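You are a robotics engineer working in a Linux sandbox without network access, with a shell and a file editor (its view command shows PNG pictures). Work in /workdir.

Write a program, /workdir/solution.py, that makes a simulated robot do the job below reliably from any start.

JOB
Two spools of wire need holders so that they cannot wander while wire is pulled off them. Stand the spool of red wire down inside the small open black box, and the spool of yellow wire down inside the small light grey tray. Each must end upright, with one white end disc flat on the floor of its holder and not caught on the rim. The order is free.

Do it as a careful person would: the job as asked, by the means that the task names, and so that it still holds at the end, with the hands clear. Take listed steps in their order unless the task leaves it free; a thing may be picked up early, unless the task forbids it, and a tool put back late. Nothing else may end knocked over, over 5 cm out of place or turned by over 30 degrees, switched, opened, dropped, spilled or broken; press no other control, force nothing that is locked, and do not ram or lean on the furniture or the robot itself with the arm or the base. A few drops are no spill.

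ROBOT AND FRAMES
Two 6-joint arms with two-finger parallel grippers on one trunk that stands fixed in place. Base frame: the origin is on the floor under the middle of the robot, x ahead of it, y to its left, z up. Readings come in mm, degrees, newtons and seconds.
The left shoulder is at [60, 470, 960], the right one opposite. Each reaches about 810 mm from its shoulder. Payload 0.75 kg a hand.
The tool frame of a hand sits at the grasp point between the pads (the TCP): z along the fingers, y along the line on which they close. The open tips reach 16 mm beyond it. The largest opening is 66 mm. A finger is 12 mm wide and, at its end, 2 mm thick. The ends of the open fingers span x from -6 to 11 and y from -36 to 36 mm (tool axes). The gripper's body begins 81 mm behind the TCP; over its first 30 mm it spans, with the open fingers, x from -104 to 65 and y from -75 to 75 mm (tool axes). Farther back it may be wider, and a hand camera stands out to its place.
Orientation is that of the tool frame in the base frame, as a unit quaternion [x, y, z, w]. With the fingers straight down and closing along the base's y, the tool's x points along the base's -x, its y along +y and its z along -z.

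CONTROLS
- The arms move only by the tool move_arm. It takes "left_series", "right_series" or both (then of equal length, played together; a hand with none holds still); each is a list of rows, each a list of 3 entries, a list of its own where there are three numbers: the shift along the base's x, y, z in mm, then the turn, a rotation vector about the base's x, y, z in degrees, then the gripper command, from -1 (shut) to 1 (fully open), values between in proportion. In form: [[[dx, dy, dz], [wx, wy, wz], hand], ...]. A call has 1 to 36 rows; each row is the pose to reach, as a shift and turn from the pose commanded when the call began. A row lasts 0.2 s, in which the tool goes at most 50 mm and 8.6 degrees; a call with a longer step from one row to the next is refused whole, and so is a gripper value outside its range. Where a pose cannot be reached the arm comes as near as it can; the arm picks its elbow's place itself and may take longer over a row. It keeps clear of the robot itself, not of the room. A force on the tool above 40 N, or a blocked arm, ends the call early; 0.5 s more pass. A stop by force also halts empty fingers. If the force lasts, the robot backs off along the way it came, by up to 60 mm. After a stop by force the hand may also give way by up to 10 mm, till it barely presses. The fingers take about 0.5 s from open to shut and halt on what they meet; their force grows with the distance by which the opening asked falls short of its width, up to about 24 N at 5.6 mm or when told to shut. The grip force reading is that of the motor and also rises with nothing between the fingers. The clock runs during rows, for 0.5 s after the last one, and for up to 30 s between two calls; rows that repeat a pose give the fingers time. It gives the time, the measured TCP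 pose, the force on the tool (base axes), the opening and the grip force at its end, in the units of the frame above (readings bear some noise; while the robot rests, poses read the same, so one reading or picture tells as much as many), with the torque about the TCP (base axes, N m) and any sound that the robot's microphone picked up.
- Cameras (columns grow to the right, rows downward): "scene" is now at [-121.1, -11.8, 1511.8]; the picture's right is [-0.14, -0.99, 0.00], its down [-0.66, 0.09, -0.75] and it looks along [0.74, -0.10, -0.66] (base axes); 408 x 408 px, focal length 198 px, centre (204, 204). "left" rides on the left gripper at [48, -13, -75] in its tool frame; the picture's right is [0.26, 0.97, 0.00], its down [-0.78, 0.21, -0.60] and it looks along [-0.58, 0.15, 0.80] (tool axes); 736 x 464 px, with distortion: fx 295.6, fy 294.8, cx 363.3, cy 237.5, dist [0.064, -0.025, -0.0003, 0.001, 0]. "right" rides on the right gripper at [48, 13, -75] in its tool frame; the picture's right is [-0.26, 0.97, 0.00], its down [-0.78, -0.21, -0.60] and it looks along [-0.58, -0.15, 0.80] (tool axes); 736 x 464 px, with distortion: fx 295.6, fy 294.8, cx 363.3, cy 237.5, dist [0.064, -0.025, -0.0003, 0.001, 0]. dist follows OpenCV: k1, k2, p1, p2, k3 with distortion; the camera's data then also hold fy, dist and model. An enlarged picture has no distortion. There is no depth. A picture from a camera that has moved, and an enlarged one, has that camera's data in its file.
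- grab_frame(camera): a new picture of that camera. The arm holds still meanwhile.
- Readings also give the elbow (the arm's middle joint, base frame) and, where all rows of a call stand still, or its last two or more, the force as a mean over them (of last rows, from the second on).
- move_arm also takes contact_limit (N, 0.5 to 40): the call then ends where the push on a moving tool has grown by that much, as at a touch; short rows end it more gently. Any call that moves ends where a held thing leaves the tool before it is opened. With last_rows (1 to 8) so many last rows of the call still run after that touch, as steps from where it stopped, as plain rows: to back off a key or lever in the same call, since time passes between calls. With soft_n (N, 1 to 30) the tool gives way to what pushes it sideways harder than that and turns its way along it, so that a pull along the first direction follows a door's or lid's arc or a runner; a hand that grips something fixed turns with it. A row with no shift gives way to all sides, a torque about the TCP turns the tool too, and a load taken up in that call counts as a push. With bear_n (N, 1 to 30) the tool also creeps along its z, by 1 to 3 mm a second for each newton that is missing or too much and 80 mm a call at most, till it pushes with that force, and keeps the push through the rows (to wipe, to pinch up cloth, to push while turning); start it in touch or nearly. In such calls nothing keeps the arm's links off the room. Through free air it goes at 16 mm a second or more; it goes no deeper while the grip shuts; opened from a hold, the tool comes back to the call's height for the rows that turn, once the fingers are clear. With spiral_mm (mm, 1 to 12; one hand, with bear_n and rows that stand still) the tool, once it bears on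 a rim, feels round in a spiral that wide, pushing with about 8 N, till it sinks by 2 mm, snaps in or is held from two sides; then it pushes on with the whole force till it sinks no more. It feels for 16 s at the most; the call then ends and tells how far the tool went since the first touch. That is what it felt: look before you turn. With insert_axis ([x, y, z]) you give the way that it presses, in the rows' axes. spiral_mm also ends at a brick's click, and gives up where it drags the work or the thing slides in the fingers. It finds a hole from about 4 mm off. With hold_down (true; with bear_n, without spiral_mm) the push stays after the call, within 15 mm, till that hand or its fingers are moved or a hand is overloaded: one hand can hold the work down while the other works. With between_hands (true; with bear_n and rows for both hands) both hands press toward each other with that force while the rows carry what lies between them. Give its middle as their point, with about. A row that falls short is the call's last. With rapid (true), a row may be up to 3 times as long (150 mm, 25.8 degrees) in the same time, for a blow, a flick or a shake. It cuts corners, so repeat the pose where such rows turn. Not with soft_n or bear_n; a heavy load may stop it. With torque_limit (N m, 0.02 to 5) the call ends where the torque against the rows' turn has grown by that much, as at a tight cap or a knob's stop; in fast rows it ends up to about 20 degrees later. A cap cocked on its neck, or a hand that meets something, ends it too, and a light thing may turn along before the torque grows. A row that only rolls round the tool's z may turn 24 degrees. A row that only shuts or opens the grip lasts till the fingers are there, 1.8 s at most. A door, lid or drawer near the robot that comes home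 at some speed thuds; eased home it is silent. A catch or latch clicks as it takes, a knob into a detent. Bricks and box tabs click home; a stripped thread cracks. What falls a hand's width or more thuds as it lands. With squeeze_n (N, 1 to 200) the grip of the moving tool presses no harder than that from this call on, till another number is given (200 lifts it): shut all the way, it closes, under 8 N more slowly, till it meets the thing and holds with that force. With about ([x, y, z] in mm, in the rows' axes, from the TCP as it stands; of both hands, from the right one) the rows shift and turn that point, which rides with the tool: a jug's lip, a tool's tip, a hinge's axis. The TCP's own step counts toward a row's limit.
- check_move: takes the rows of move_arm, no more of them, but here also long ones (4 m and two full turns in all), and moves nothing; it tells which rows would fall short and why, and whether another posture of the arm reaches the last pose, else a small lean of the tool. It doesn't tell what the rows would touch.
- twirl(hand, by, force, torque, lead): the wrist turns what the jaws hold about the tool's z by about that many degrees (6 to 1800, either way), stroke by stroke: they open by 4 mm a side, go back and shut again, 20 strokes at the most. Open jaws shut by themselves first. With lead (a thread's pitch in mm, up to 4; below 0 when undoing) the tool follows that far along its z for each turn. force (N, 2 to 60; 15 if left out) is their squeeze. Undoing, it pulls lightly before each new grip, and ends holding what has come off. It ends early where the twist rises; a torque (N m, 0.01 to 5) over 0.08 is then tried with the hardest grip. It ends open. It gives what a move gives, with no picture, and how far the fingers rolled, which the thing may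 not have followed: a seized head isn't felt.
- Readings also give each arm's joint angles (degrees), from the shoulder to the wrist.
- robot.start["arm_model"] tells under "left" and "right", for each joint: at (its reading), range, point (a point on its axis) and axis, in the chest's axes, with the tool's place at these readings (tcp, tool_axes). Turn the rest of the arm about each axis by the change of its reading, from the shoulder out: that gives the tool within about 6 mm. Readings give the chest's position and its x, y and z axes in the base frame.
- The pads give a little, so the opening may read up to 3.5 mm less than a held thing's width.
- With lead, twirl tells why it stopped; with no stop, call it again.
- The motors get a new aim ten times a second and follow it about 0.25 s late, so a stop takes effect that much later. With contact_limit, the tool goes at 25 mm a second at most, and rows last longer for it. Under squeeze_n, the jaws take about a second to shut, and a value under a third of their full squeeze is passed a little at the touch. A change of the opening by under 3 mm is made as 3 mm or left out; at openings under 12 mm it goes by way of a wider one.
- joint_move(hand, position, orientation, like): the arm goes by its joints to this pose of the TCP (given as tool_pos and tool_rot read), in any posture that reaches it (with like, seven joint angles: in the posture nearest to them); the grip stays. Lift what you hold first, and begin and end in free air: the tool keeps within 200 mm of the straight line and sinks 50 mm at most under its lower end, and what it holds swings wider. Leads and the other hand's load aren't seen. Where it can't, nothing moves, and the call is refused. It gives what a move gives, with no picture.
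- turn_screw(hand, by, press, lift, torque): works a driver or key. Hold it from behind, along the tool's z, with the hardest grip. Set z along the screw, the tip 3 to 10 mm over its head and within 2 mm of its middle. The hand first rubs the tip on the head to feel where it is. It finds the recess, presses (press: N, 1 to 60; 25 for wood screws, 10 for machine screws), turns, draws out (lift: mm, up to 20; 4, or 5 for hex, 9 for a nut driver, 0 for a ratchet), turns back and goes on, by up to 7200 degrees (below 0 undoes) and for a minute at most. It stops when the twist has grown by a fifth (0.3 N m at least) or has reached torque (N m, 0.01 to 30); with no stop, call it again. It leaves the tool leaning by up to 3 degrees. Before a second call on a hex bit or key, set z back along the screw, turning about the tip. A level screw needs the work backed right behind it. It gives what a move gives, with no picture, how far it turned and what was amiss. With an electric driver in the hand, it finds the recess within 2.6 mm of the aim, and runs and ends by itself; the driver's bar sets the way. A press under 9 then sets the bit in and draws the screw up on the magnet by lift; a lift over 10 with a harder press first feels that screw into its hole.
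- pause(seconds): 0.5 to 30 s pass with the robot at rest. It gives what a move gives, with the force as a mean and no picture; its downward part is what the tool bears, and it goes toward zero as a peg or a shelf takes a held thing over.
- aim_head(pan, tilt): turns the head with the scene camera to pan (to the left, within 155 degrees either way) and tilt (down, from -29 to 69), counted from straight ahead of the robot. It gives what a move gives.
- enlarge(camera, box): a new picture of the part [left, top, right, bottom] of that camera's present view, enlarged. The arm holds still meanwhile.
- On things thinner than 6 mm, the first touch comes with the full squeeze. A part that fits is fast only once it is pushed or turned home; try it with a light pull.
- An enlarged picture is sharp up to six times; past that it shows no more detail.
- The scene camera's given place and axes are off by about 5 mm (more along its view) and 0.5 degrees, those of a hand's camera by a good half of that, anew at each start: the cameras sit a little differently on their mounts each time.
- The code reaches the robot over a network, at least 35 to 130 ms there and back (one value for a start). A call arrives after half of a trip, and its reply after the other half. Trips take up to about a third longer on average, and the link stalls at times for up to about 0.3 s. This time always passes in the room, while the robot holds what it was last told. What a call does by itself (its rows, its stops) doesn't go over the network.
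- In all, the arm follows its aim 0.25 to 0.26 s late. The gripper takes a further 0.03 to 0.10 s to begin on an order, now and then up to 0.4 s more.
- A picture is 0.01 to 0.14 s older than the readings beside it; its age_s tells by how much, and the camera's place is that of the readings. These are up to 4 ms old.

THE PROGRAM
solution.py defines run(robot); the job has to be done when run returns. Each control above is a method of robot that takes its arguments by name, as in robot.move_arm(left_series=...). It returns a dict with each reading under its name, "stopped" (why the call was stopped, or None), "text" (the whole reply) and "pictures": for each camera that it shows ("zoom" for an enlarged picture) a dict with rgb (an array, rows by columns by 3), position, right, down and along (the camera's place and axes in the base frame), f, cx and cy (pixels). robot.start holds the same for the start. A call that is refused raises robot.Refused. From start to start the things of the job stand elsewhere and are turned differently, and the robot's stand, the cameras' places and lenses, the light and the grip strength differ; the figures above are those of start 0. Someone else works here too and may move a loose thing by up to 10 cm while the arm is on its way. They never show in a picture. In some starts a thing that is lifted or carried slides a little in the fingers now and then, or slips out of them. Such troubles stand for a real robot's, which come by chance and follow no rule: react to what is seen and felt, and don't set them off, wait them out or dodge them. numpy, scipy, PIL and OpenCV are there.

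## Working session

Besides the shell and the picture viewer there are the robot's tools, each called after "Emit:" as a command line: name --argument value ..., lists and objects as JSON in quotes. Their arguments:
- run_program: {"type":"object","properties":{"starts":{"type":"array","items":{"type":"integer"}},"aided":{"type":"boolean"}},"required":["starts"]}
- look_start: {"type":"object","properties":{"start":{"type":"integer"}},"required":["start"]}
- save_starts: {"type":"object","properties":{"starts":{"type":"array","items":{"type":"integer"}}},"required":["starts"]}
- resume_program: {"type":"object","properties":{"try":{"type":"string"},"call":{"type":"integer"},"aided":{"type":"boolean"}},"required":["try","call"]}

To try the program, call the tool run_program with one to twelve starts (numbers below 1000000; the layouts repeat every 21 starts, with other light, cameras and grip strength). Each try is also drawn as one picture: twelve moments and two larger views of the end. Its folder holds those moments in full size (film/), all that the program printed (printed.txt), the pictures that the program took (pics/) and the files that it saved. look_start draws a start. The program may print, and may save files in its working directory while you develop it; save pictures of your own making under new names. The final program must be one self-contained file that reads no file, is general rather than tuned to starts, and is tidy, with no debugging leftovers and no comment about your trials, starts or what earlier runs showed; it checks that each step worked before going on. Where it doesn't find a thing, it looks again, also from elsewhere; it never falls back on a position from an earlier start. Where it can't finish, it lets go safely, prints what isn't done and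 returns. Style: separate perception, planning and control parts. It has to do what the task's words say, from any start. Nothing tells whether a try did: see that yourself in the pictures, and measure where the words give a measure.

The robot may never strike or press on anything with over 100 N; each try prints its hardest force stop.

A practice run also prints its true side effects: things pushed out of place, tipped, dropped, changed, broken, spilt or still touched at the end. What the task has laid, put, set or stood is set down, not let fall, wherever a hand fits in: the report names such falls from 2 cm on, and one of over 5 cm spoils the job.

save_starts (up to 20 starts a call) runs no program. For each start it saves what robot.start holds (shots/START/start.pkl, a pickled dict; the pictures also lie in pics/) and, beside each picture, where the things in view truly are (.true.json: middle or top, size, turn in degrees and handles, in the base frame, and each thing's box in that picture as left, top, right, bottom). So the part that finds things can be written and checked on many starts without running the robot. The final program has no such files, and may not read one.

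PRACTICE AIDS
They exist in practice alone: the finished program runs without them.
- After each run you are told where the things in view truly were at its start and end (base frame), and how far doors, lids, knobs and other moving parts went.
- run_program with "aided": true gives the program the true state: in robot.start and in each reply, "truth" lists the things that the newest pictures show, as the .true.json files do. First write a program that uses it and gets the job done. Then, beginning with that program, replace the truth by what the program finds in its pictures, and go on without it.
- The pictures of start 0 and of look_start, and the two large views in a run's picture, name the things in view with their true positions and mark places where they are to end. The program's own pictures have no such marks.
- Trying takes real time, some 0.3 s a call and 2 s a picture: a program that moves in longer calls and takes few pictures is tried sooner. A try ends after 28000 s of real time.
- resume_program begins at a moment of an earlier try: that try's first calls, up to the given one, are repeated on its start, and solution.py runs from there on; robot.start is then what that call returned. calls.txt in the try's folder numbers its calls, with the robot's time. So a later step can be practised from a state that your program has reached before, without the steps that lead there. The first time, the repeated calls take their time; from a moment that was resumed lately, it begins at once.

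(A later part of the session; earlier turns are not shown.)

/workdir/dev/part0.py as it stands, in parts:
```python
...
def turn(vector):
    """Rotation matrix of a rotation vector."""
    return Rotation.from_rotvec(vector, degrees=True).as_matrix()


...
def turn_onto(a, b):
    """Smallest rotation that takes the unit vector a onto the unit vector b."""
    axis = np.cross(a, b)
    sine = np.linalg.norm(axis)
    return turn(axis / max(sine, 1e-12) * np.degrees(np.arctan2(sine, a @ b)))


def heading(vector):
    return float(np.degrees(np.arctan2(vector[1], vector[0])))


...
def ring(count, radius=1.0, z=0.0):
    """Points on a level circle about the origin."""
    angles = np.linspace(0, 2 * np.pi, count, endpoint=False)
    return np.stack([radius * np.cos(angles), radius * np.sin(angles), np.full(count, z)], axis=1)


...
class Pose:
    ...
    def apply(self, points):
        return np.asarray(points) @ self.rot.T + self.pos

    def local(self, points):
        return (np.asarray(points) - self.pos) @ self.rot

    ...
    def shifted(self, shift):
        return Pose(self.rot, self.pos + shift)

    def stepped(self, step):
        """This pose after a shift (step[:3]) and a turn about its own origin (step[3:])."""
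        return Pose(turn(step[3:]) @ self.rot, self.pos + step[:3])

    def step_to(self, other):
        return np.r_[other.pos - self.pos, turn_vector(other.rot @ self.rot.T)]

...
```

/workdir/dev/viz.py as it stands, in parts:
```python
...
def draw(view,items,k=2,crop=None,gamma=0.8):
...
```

```bash
cd /workdir/dev; cat > part2.py <<'E'
from part1 import *
#---

# =============================================================================
# Planning
# =============================================================================

FINGERS_DOWN = np.diag([-1.0, 1.0, -1.0])
GRIP_POINT = np.array([3.0, 0.0, 2.0])
HOVER = 55.0
EASY_REACH = 580.0
FULL_REACH = 601.0


class Arm:
    """Kinematics of one arm, from the robot's own description of it."""
    JOINTS = [0, 1, 3, 4, 5, 6]

    def __init__(self, start, side):
        model = start["arm_model"][side]
        chest = Pose(np.array(start["chest axes"]).T, np.array(start["chest position"]))
        self.side = side
        self.zero = np.array(model["at"])[self.JOINTS]
        self.points = chest.apply(model["point"])[self.JOINTS]
        axes = np.array(model["axis"])[self.JOINTS] @ chest.rot.T
        self.axes = axes / np.linalg.norm(axes, axis=1, keepdims=True)
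        tool_axes = Rotation.from_matrix(chest.rot @ np.array(model["tool_axes"]).T).as_matrix()
        self.tool = Pose(tool_axes, chest.apply(model["tcp"]))
        self.shoulder = self.points[1]
        self.wrist = self.tool.local(self.points[4])

    def forward(self, joints, point=np.zeros(3)):
        """The tool's pose, and how a point of the tool shifts and turns with each joint."""
        link, pivots, axes = Pose.level(np.zeros(3)), [], []
        for pivot, axis, rot in zip(self.points, self.axes, turn(self.axes * (joints - self.zero)[:, None])):
            pivots.append(link.apply(pivot))
            axes.append(link.rot @ axis)
            link = link @ Pose(rot, pivot - rot @ pivot)
        tool = link @ self.tool
        return tool, np.vstack([np.radians(np.cross(axes, tool.apply(point) - pivots)).T, np.transpose(axes)])

    def inverse(self, tool, joints):
        """The joint angles for a pose that are nearest to the given ones."""
        for _ in range(80):
            reached, jacobian = self.forward(joints)
            error = reached.step_to(tool)
            if np.abs(error).max() < 0.01:
                break
            step = np.linalg.solve(jacobian.T @ jacobian + 0.01 * np.eye(6), jacobian.T @ error)
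            joints = joints + step * min(1.0, 10 / np.abs(step).max())
        return joints

    def stretch(self, tool):
        return float(np.linalg.norm(tool.apply(self.wrist) - self.shoulder))

    def bearing(self, point):
        return heading(point - self.shoulder)

    def within_reach(self, tool, point):
        """The pose, leaned outward about a point of the tool as far as it takes to reach it."""
        place = tool.apply(point)
        sideways = turn(UP * self.bearing(place))[:, 1]
        for _ in range(60):
            if self.stretch(tool) <= FULL_REACH:
                break
            rot = turn(-0.5 * sideways) @ tool.rot
            tool = Pose(rot, place - rot @ point)
        return tool


def tool_turn(yaw, lean):
    """Fingers that close across the direction `yaw` and point down, `lean` degrees toward it."""
    return turn(UP * yaw) @ turn([0.0, -lean, 0.0]) @ FINGERS_DOWN


def tool_at(place, rot, point=GRIP_POINT):
    """The pose with this turn that has a point of the tool at that place."""
    return Pose(rot, place - rot @ point)


@dataclass
class Scene:
    """What stands on the bench: spools by colour, holders by their spool's colour, and other spools."""
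    spools: dict
    holders: dict
    others: list

    def obstacles(self, without=None):
        """Points on the outlines of the tops of all things."""
        points = [pose.apply(ring(16, Spool.RADIUS))
                  for pose in [*self.spools.values(), *self.others] if pose is not without]
        points += [pose.apply(JOBS[colour].rim()) for colour, pose in self.holders.items()]
        return np.concatenate(points + [np.zeros((1, 3))])

    def seated(self, colour):
        return (colour in self.spools and colour in self.holders
                and JOBS[colour].seats(self.holders[colour], self.spools[colour], slack=4.0))


@dataclass
class Plan:
    """How one arm takes a spool to `goal`: a holder, or a free place on the bench if `holder` is None."""
    side: str
    lean: float
    pick_yaw: float
    place_yaw: float
    goal: Pose
    holder: Holder
    cost: float


def finger_room(tool, obstacles):
    """Smallest distance from the open fingers to any of the points."""
    x, y, z = tool.local(obstacles).T
    up = np.maximum(Fingers.TIP_Z - z, 0.0)
    gaps = [np.maximum(x - 10 - 0.2 * up, -1 - 0.4 * up - x),
            np.maximum(np.abs(y) - 35 - 0.5 * up, 33 - np.abs(y)), z - Fingers.TIP_Z]
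    return float(np.linalg.norm(np.maximum(gaps, 0.0), axis=0).min())


def best_yaw(arm, place, lean, obstacles, wanted_room, rise):
    """The cost and yaw of the best way to have the hand round a spool whose top is at `place`."""
    options = [(np.inf, 0.0)]
    for offset in np.arange(-80.0, 81.0, 5.0):
        yaw = arm.bearing(place) + offset
        tool = tool_at(place, tool_turn(yaw, lean))
        stretch = arm.stretch(tool.shifted(rise * UP))
        if stretch <= EASY_REACH + 10:
            crowding = max(wanted_room - finger_room(tool, obstacles), 0.0)
            options.append((0.06 * abs(offset) + 3.0 * crowding + max(stretch - EASY_REACH, 0.0), yaw))
    return min(options)


def plan_move(arm, scene, spool, goal, holder):
    """The best plan for this arm, or None if it cannot reach."""
    obstacles = scene.obstacles(without=spool)
    top = goal.pos + UP * (Spool.HEIGHT - holder.depth if holder else 0.0)
    plans = []
    for lean in np.arange(0.0, holder.lean_limit + 1 if holder else 41.0, 5.0):
        pick_cost, pick_yaw = best_yaw(arm, spool.pos, lean, obstacles, 12.0, HOVER)
        place_cost, place_yaw = best_yaw(arm, top, lean, obstacles, 6.0 if holder else 12.0, HOVER)
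        plans.append(Plan(arm.side, lean, pick_yaw, place_yaw, goal, holder, 0.6 * lean + pick_cost + place_cost))
    best = min(plans, key=lambda plan: plan.cost)
    return best if np.isfinite(best.cost) else None


def plan_job(arms, scene, colour):
    plans = [plan_move(arm, scene, scene.spools[colour], scene.holders[colour], JOBS[colour]) for arm in arms]
    return min(filter(None, plans), key=lambda plan: plan.cost, default=None)
E
cat > part3.py <<'E'
from part2 import *
#---

# =============================================================================
# Control
# =============================================================================

OPEN, SHUT = 1.0, -1.0


class Setback(Exception):
    """A step did not work; the job is taken up again from a new look at the bench."""


class Friction:
    """Learns how far each joint's command must lead it: a sag, plus a band in the way it moves."""
    BAND = np.array([0.17, 0.9, 0.4, 0.12, 0.3, 0.22])
    NOISE = np.array([0.05, 0.08, 0.17, 0.1, 0.2, 0.12])

    def __init__(self):
        self.state = np.stack([np.zeros(6), self.BAND], axis=1)
        self.cover = np.array([np.diag([band ** 2, (0.25 * band) ** 2]) for band in self.BAND])

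    def lead(self, ways):
        return self.state[:, 0] + ways * self.state[:, 1]

    def learn(self, lead, ways, distance):
        """Kalman update; the longer the move, the more the sag and the band may have changed."""
        drift = (0.03 + min(distance / 400, 0.3)) * self.BAND
        self.cover += drift[:, None, None] ** 2 * np.diag([1.0, 0.25])
        effect = np.stack([np.ones(6), ways], axis=1)
        link = np.einsum("jab,jb->ja", self.cover, effect)
        gain = link / ((link * effect).sum(1) + self.NOISE ** 2)[:, None] * np.abs(ways)[:, None]
        self.state += gain * (lead - self.lead(ways))[:, None]
        self.state[:, 1] = np.clip(self.state[:, 1], 0.4 * self.BAND, 1.8 * self.BAND)
        self.cover -= gain[:, :, None] * link[:, None, :]


class Hand:
    """One arm with its gripper and camera. Its poses are readings, set right by what the camera saw."""
    MAX_ROWS = 36

    def __init__(self, robot, side):
        self.robot, self.side = robot, side
        self.arm = Arm(robot.start, side)
        self.friction = Friction()
        self.skew, self.offset = np.eye(3), np.zeros(3)
        self.grip = OPEN
        self._read(robot.start)
        self.command, self.ways = self.joints, np.zeros(6)
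        self.mount = self.reading.inverse() @ View(robot.start["pictures"][side]).camera
        self.calibration = 0.0

    def _read(self, reply):
        rot = Rotation.from_quat(reply[f"{self.side}_tool_rot"]).as_matrix()
        self.reading = Pose(rot, np.array(reply[f"{self.side}_tool_pos"], float))
        self.gap = reply[f"{self.side}_finger_gap"]
        coarse = np.array(reply[f"{self.side}_joint angles"])[Arm.JOINTS]
        tool, jacobian = self.arm.forward(coarse)
        self.joints = coarse + np.linalg.solve(jacobian.T @ jacobian + np.eye(6),
                                               jacobian.T @ tool.step_to(self.reading))

    @property
    def pose(self):
        return Pose(self.skew @ self.reading.rot, self.reading.pos + self.offset)

    def _as_read(self, pose, point):
        return self.arm.within_reach(Pose(self.skew.T @ pose.rot, pose.pos - self.offset), point)

    def _send(self, commands):
        """Play joint commands as rows. Returns whether they ran to their end."""
        while commands:
            origin = last = self.arm.forward(self.command)[0]
            rows = []
            while commands and len(rows) < self.MAX_ROWS:
                tool = self.arm.forward(commands[0])[0]
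                step = last.step_to(tool)
                if np.linalg.norm(step[:3]) > 47 or np.linalg.norm(step[3:]) > 8.2:
                    commands.insert(0, (self.command + commands[0]) / 2)
                    continue
                self.command, last = commands.pop(0), tool
                row = origin.step_to(tool)
                rows.append([row[:3].tolist(), row[3:].tolist(), self.grip])
            reply = self.robot.move_arm(**{f"{self.side}_series": rows})
            self._read(reply)
            if reply["stopped"] or np.abs(self.command - self.joints - self.friction.lead(0)).max() > 5:
                self.command, self.ways = self.joints + self.friction.lead(0), np.zeros(6)
                return False
        return True

    def _follow(self, path, free):
        """Lead the joints along a path, each command running ahead by what friction takes."""
        start, commands = self.reading, []
        for before, after in zip([self.joints] + path, path):
            self.ways = np.where(np.abs(after - before) > 0.004, np.sign(after - before), self.ways)
            commands.append(after + self.friction.lead(self.ways))
        arrived = self._send(commands + commands[-1:])
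        if arrived and free:
            self.friction.learn(self.command - self.joints, self.ways, np.linalg.norm(self.reading.pos - start.pos))
        return arrived

    def travel(self, pose, point=GRIP_POINT, pace=25.0, free=True):
        """Take a point of the tool along a straight line, easing in and out."""
        goal = self._as_read(pose, point)
        start, end = self.joints, self.arm.inverse(goal, self.joints)
        begin, finish = self.reading.apply(point), goal.apply(point)
        count = 2 + int(1.5 * max(np.linalg.norm(finish - begin) / pace, np.abs(end - start).max() / 5))
        path = []
        for share in np.arange(1, count + 1) / count:
            share = share * share * (3 - 2 * share)
            guess = start + share * (end - start)
            tool = tool_at(begin + share * (finish - begin), self.arm.forward(guess)[0].rot, point)
            path.append(self.arm.inverse(self.arm.within_reach(tool, point), guess))
        return self._follow(path, free)

    def nudge(self, pose, point=GRIP_POINT, free=True):
        """A short step that puts a point of the tool before its turn and spares the sticky shoulder."""
        goal = self._as_read(pose, point)
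        jacobian = self.arm.forward(self.joints, point)[1]
        error = np.r_[goal.apply(point) - self.reading.apply(point), self.reading.step_to(goal)[3:]]
        weights = np.array([10.0, 10.0, 5.0, 1.0, 1.0, 0.5])
        damping = np.full(6, 0.15)
        for _ in range(3):
            step = np.linalg.solve(jacobian.T * weights @ jacobian + np.diag(damping), jacobian.T * weights @ error)
            damping[(step * self.ways < 0) & (np.abs(step) < 0.3 * Friction.BAND)] = 1e6
        count = 3 + int(np.linalg.norm(error[:3]) / 6)
        shares = np.r_[0.05, np.arange(1, count + 1) / count]
        return self._follow([self.joints + share * step for share in shares], free)

    def set_grip(self, grip):
        self.grip = grip
        self._send([self.command] * 3)

    def look(self):
        """A picture from the hand's camera, with the fingers blanked out."""
        view = View(self.robot.grab_frame(camera=self.side)["pictures"][self.side])
        view.camera = self.pose @ self.mount
        if self.calibration < 0.95 and self.grip == OPEN:
            self._calibrate(view)
        for hull in Fingers(self.gap).hulls():
            view.hide(self.pose.apply(hull))
        return view

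    def _calibrate(self, view):
        """Find where the camera really sits, from where it sees the fingers."""
        fit = fit_model(view, Fingers(self.gap), self.pose, [3, 3, 3, 0.1, 0.1, 0.1], 5)
        if fit.good(max(0.7, self.calibration)):
            self.mount = fit.pose.inverse() @ view.camera
            self.calibration = fit.support
            view.camera = self.pose @ self.mount

    def level_by(self, seen, height):
        """Set the hand's pose right by a thing known to stand level at that height. Returns the thing's pose."""
        fix = turn_onto(seen.axis, UP)
        place = self.pose.pos + fix @ (seen.pos - self.pose.pos)
        rise = (height - place[2]) * UP
        self.skew, self.offset = fix @ self.skew, self.offset + rise
        return Pose(fix @ seen.rot, place + rise)
E
cat > part4.py <<'E'
from part3 import *
#---

# =============================================================================
# The job
# =============================================================================

ON_BENCH = [20.0, 20.0, 0.01, 0.01, 0.01, 20.0]
LOOSELY = [20.0, 20.0, 20.0, 5.0, 5.0, 8.0]
CLOSELY = [2.0, 2.0, 2.0, 0.7, 0.7, 1.0]
FOOT = np.array([0.0, 0.0, -Spool.HEIGHT])


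def note(*a): pass


def park(hand):
    outward = np.sign(hand.arm.shoulder[1])
    if hand.pose.pos[2] < BENCH_Z + 100:
        hand.travel(Pose(hand.pose.rot, np.r_[hand.pose.pos[:2], BENCH_Z + 120]))
    hand.travel(Pose(tool_turn(0.0, 0.0), np.array([250.0, 380.0 * outward, BENCH_Z + 250])), pace=40.0)


def head_view(robot, wide, centre, half):
    pixel, size = wide.project(centre), half * wide.scale(centre)
    box = np.clip(np.r_[pixel - size, pixel + size], 0, wide.rgb.shape[0])
    return View(robot.enlarge(camera="scene", box=box.tolist())["pictures"]["zoom"])


def read_scene(view):
    scene = Scene({}, {}, [])
    spools = find_spools(view, ON_BENCH)
    for pose in spools:
        shares = SPOOL.wire_shares(view, pose)
        colour = max(shares, key=shares.get)
        if shares[colour] > 0.3 and colour not in scene.spools:
            scene.spools[colour] = pose
        else:
            scene.others.append(pose)
    for pose in spools:
        hide_spool(view, pose)
    for colour, holder in JOBS.items():
        pose = find_holder(view, holder, spools, ON_BENCH)
        if pose:
            scene.holders[colour] = pose
            for other in scene.others:
                if colour not in scene.spools and holder.seats(pose, other, slack=4.0):
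                    scene.spools[colour] = other
    return scene


def locate(hand, view, model, pose, known):
    """Measure a thing that stands level near `pose`, and set the hand right by it."""
    fit = fit_model(view, model, pose, CLOSELY, 3) if known else None
    if not (fit and fit.good()):
        yaws = (0.0,) if model is SPOOL else (-8.0, -4.0, 0.0, 4.0, 8.0)
        guesses = [pose.stepped(np.r_[0, 0, 0, 0, 0, yaw]) for yaw in yaws]
        guess, likeness = search(view, model, guesses, square(33, 3, (-10.0, 0.0, 10.0)))
        fit = fit_model(view, model, guess, LOOSELY, 5)
        note('search', likeness)
        if likeness < 0.45:
            fit = None
    note('fit', view, model, fit, pose)
    if not (fit and fit.good() and fit.pose.tilt < 15):
        raise Setback("it is not where it was")
    return hand.level_by(fit.pose, pose.pos[2])


def pick(hand, spool, plan):
    rot = tool_turn(plan.pick_yaw, plan.lean)
    hand.travel(tool_at(spool.pos + HOVER * UP, rot), pace=35.0)
    spool = locate(hand, hand.look(), SPOOL, spool, known=False)
    height = 24.0
    for _ in range(12):
        goal = tool_at(spool.pos + height * UP, rot)
        (hand.travel if np.linalg.norm(hand.pose.pos - goal.pos) > 15 else hand.nudge)(goal)
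        spool = locate(hand, hand.look(), SPOOL, spool, known=True)
        miss = (hand.pose.apply(GRIP_POINT) - spool.pos) @ turn(UP * plan.pick_yaw)
        note('pick miss', height, miss)
        centred = abs(miss[0]) < 2.5 and abs(miss[1]) < 2.0
        if centred and abs(miss[2]) < 1.8:
            break
        if centred:
            height = 0.0
        elif np.abs(miss[:2]).max() > 6:
            height = 24.0
    else:
        raise Setback("the fingers did not come round the spool")
    held = hand.pose.inverse() @ spool
    hand.set_grip(SHUT)
    note('gap', hand.gap)
    return held


def check_grip(hand, view, held):
    """Where the spool now sits in the hand. Blanks it out in the view."""
    if hand.gap < 48:
        raise Setback("the spool is not in the fingers")
    fit = fit_model(view, SPOOL, hand.pose @ held, [3, 3, 3, 3, 3, 3], 5)
    note('held', view, SPOOL, fit, hand.pose @ held)
    if not fit.good():
        raise Setback("the spool is not in the fingers")
    hide_spool(view, fit.pose)
    return hand.pose.inverse() @ fit.pose


def upright_at(place, held, rot):
    """The tool pose near this turn that has the held spool upright with its foot at that place."""
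    return tool_at(place, turn_onto(rot @ held.axis, UP) @ rot, held.apply(FOOT))


def place(hand, held, plan):
    holder, pose = plan.holder, plan.goal
    rot = tool_turn(plan.place_yaw, plan.lean)
    level = BENCH_Z + 50.0
    foot = hand.pose.apply(held.apply(FOOT))
    hand.travel(hand.pose.shifted((level - foot[2]) * UP), pace=15.0)
    held = check_grip(hand, hand.look(), held)
    hand.travel(upright_at(np.r_[pose.pos[:2], level], held, rot), held.apply(FOOT), pace=20.0)
    for step in range(24):
        view = hand.look()
        held = check_grip(hand, view, held)
        pose = locate(hand, view, holder, pose, known=step > 0)
        spool = pose.inverse() @ hand.pose @ held
        foot = spool.apply(FOOT)
        lowest = foot[2] - Spool.RADIUS * np.sin(np.radians(spool.tilt))
        room = (holder.play - np.abs(foot[:2])).min()
        note('place', foot, spool.tilt, room, hand.pose.inverse().apply(hand.pose.apply(held.pos)), hand.gap)
        if lowest < -holder.depth + 1.2:
            break
        if lowest > 9:
            height = 6.0
        elif lowest > -3:
            height = -7.0 if room > 1.3 and spool.tilt < 4 else 4.0
        else:
            height = -holder.depth - 1.0
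        hand.nudge(upright_at(pose.pos + height * UP, held, rot), held.apply(FOOT), free=height > -10)
    else:
        raise Setback("the spool did not go down")
    spool = hand.pose @ held
    hand.set_grip(OPEN)
    hand.travel(hand.pose.shifted(45.0 * UP), pace=12.0)
    view = hand.look()
    fit = fit_model(view, SPOOL, spool, [5, 5, 5, 3, 3, 3], 5, lower=False)
    note('final', view, SPOOL, fit, spool)
    hide_spool(view, fit.pose)
    hfit = fit_model(view, holder, pose, CLOSELY, 3)
    note('final', view, holder, hfit, pose)
    rel = hfit.pose.inverse() @ fit.pose
    note('seated', rel.apply(FOOT), rel.tilt)


def run(robot):
    hands = {side: Hand(robot, side) for side in ("left", "right")}
    robot.aim_head(pan=0, tilt=52)
    wide = View(robot.grab_frame(camera="scene")["pictures"]["scene"])
    for hand in hands.values():
        park(hand)
    for _ in range(7):
        view = head_view(robot, wide, np.array([450.0, 0.0, BENCH_Z]), 430.0)
        scene = read_scene(view)
        note('scene', {k: p.pos for k, p in scene.spools.items()}, {k: (p.pos, p.yaw) for k, p in scene.holders.items()})
        todo = [colour for colour in JOBS if not scene.seated(colour)]
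        if not todo:
            print("done")
            return
        for colour in todo:
            plan = plan_job([hand.arm for hand in hands.values()], scene, colour) if colour in scene.spools and colour in scene.holders else None
            if plan:
                break
        else:
            print("no plan")
            return
        note('plan', colour, plan.side, plan.lean, plan.pick_yaw, plan.place_yaw, plan.cost)
        hand = hands[plan.side]
        try:
            place(hand, pick(hand, scene.spools[colour], plan), plan)
        except Setback as setback:
            print(colour, setback)
            hand.look()
            hand.set_grip(OPEN)
        park(hand)
E
python3 - <<'E'
s=open('part1.py').read()
s=s.replace('''    def __init__(self, name, length, width, height, black):
        self.name, self.height, self.black = name, height, black
''','''    def __init__(self, name, length, width, height, black, lean_limit):
        self.name, self.height, self.black, self.lean_limit = name, height, black, lean_limit
''')
s=s.replace("black=True)","black=True, lean_limit=20.0)").replace("black=False)","black=False, lean_limit=30.0)")
s=s.replace('''    def _faces(self''','''    def rim(self):
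        return np.concatenate([self._line(normal, self.WALL, 0.0) for normal in self.NORMALS])

    def seats(self, pose, spool, slack):
        """Whether a spool stands upright on the floor of this holder, allowing for errors of `slack` mm."""
        inside = pose.inverse() @ spool
        sunk = abs(inside.pos[2] - Spool.HEIGHT + self.depth) < slack
        return bool(sunk and inside.tilt < 1.5 * slack and np.all(np.abs(inside.pos[:2]) < self.play + slack))

    def _faces(self''')
open('part1.py','w').write(s)
E
cat > trace.py <<'E'
"""dev wrapper: logs calls, fits and overlays"""
import sys,pickle,os,time,traceback
sys.path.insert(0,'/workdir/dev')
import numpy as np,cv2
np.set_printoptions(suppress=True,linewidth=250,precision=1)
def attach(M,robot):
    from viz import draw
    os.makedirs('ov',exist_ok=True)
    f=open('log.txt','w');st={'n':0,'t':0,'views':{}};recs=[]
    def say(*a): print(f"[{st['n']} {st['t']}]",*a,file=f,flush=True)
    class R:
        Refused=robot.Refused;start=robot.start
        def __getattr__(s,name):
            def call(**kw):
                o=getattr(robot,name)(**kw);st['n']+=1;st['t']=o.get('t',st['t'])
                extra=[l for l in o['text'].split('\n') if not l.startswith(('left_','right_','chest','head','t:','left joints','right joints','taken')) and 'times; it has' not in l]
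                if o.get('stopped') or extra: say('!!',name,o.get('stopped'),extra)
                recs.append((name,kw,{k:v for k,v in o.items() if k!='pictures'}))
                return o
            return call
    def note(*a):
        if len(a)==5 and isinstance(a[1],M.View):
            tag,view,model,fit,prior=a
            if fit is None: say(tag,'NONE');items=[(model,prior,(255,0,0))]
            else:
                say(tag,type(model).__name__,'sup %.2f n %d'%(fit.support,fit.count),'d',prior.step_to(fit.pose),'sd',fit.spread);items=[(model,fit.pose,(0,255,0) if fit.good() else (255,0,0))]
            if st['views'].get('v') is not view: st['views']={'v':view,'items':[]}
            st['views']['items']+=items
            cv2.imwrite(f"ov/{st['n']:03d}.jpg",draw(view,st['views']['items'],k=1.5,crop=(130,0,600,330) if view.rgb.shape[1]>500 else None)[...,::-1])
        else: say(*[round(x,2) if isinstance(x,float) else x for x in a])
    M.note=note
    H=M.Hand;fo=H._follow
    def follow(self,path,free,*a,**k):
        j0=self.joints;r=fo(self,path,free,*a,**k)
        e=self.arm.forward(path[-1])[0].step_to(self.reading)
        say('  move',self.side,len(path),'to',self.reading.pos,'err',e,'dq',np.array2string(path[-1]-j0,precision=2),'qerr',np.array2string(self.joints-path[-1],precision=2),'band',np.array2string(self.friction.state[:,1],precision=2),'gap',self.gap,'' if r else 'STOP')
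        return r
    H._follow=follow
    return R(),say,recs
def run_traced(M,robot):
    r,say,recs=attach(M,robot)
    try: M.run(r)
    except Exception:
        say(traceback.format_exc());raise
    finally: pickle.dump(recs,open('recs.pkl','wb'))
E
cat > /workdir/solution.py <<'E'
import sys
sys.path.insert(0,'/workdir/dev')
import importlib.util
spec=importlib.util.spec_from_file_location('devtrace','/workdir/dev/trace.py');T=importlib.util.module_from_spec(spec);spec.loader.exec_module(T)
import part4
def run(robot): T.run_traced(part4,robot)
E
mv trace.py devtrace.py; cat > /workdir/solution.py <<'E'
import sys
sys.path.insert(0,'/workdir/dev')
import devtrace, part4
def run(robot): devtrace.run_traced(part4,robot)
E
cp /workdir/solution.py /workdir/dev/wrapper.py; python3 -c "import part4"
```

```text
(no output)
```

Emit:
run_program --starts '[3]' --aided true

```text
start 3: the program ran to its end; ended at 93 s after 71 calls; force stops 0; side effects: none; picture: runs/007_start3/film.png
truly, at the start (base frame, mm): red wire spool middle [351.0, 206.0, 779.0], turned 8.0 degrees; antistatic box top [474.0, 152.0, 762.0], turned -34.0 degrees; yellow wire spool middle [322.0, -32.0, 779.0], turned -76.0 degrees; offcut tray top [417.0, -138.0, 762.0], turned 16.0 degrees; antistatic box middle [474.0, 152.0, 775.0], turned -34.0 degrees; offcut tray middle [417.0, -138.0, 770.0], turned 16.0 degrees; index card middle [525.0, 335.0, 760.0], turned -90.0 degrees; green wire spool middle [615.0, 70.0, 779.0], turned -90.0 degrees; antistatic brush middle [570.0, -65.0, 773.0], turned -15.0 degrees; ink pad middle [640.0, 235.0, 768.0], turned -90.0 degrees; antistatic box lid middle [560.0, -180.0, 764.0], turned -90.0 degrees; flux remover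 spray trigger middle [695.0, -46.0, 940.0], turned to -0.0 degrees (shut 0.0, open 20.0); cable offcut middle [393.0, 480.0, 762.0], turned -90.0 degrees
truly, at the end (base frame, mm): red wire spool middle [472.0, 153.0, 781.0], turned -46.0 degrees; antistatic box top [474.0, 152.0, 762.0], turned -34.0 degrees; yellow wire spool middle [416.0, -137.0, 781.0], turned -92.0 degrees; offcut tray top [417.0, -138.0, 762.0], turned 16.0 degrees; index card middle [525.0, 335.0, 760.0], turned -90.0 degrees; offcut tray middle [417.0, -138.0, 770.0], turned 16.0 degrees; antistatic box middle [474.0, 152.0, 775.0], turned -34.0 degrees; antistatic box lid middle [560.0, -180.0, 764.0], turned -90.0 degrees
truly, parts that move: flux remover spray trigger turns from 0 (shut) to 20 (open) degrees: -0 at the start, -0 to -0 on the way, -0 at the end
done
```

```bash
cd /workdir; ls; ls dev runs; wc -l dev/*.py; cat solution.py
```

```text
dev
lay.py
pics
runs
shots
solution.py
start0
dev:
__pycache__
an1.py
base.py
devtrace.py
kin.py
mont.py
part0.py
part1.py
part2.py
part3.py
part4.py
t1.py
t2.py
t3.py
t4.py
viz.py
wrapper.py

runs:
002_start1
003_start0
004_start2
004_start3
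005_start0
005_start1
005_start5
005_start6
005_start7
005_start8
006_start0
007_start3
   23 dev/an1.py
   36 dev/base.py
   45 dev/devtrace.py
   32 dev/kin.py
    8 dev/mont.py
  102 dev/part0.py
  377 dev/part1.py
  149 dev/part2.py
  158 dev/part3.py
  182 dev/part4.py
   20 dev/t1.py
   16 dev/t2.py
   38 dev/t3.py
   18 dev/t4.py
   21 dev/viz.py
    4 dev/wrapper.py
 1229 total
import sys
sys.path.insert(0,'/workdir/dev')
import devtrace, part4
def run(robot): devtrace.run_traced(part4,robot)
```

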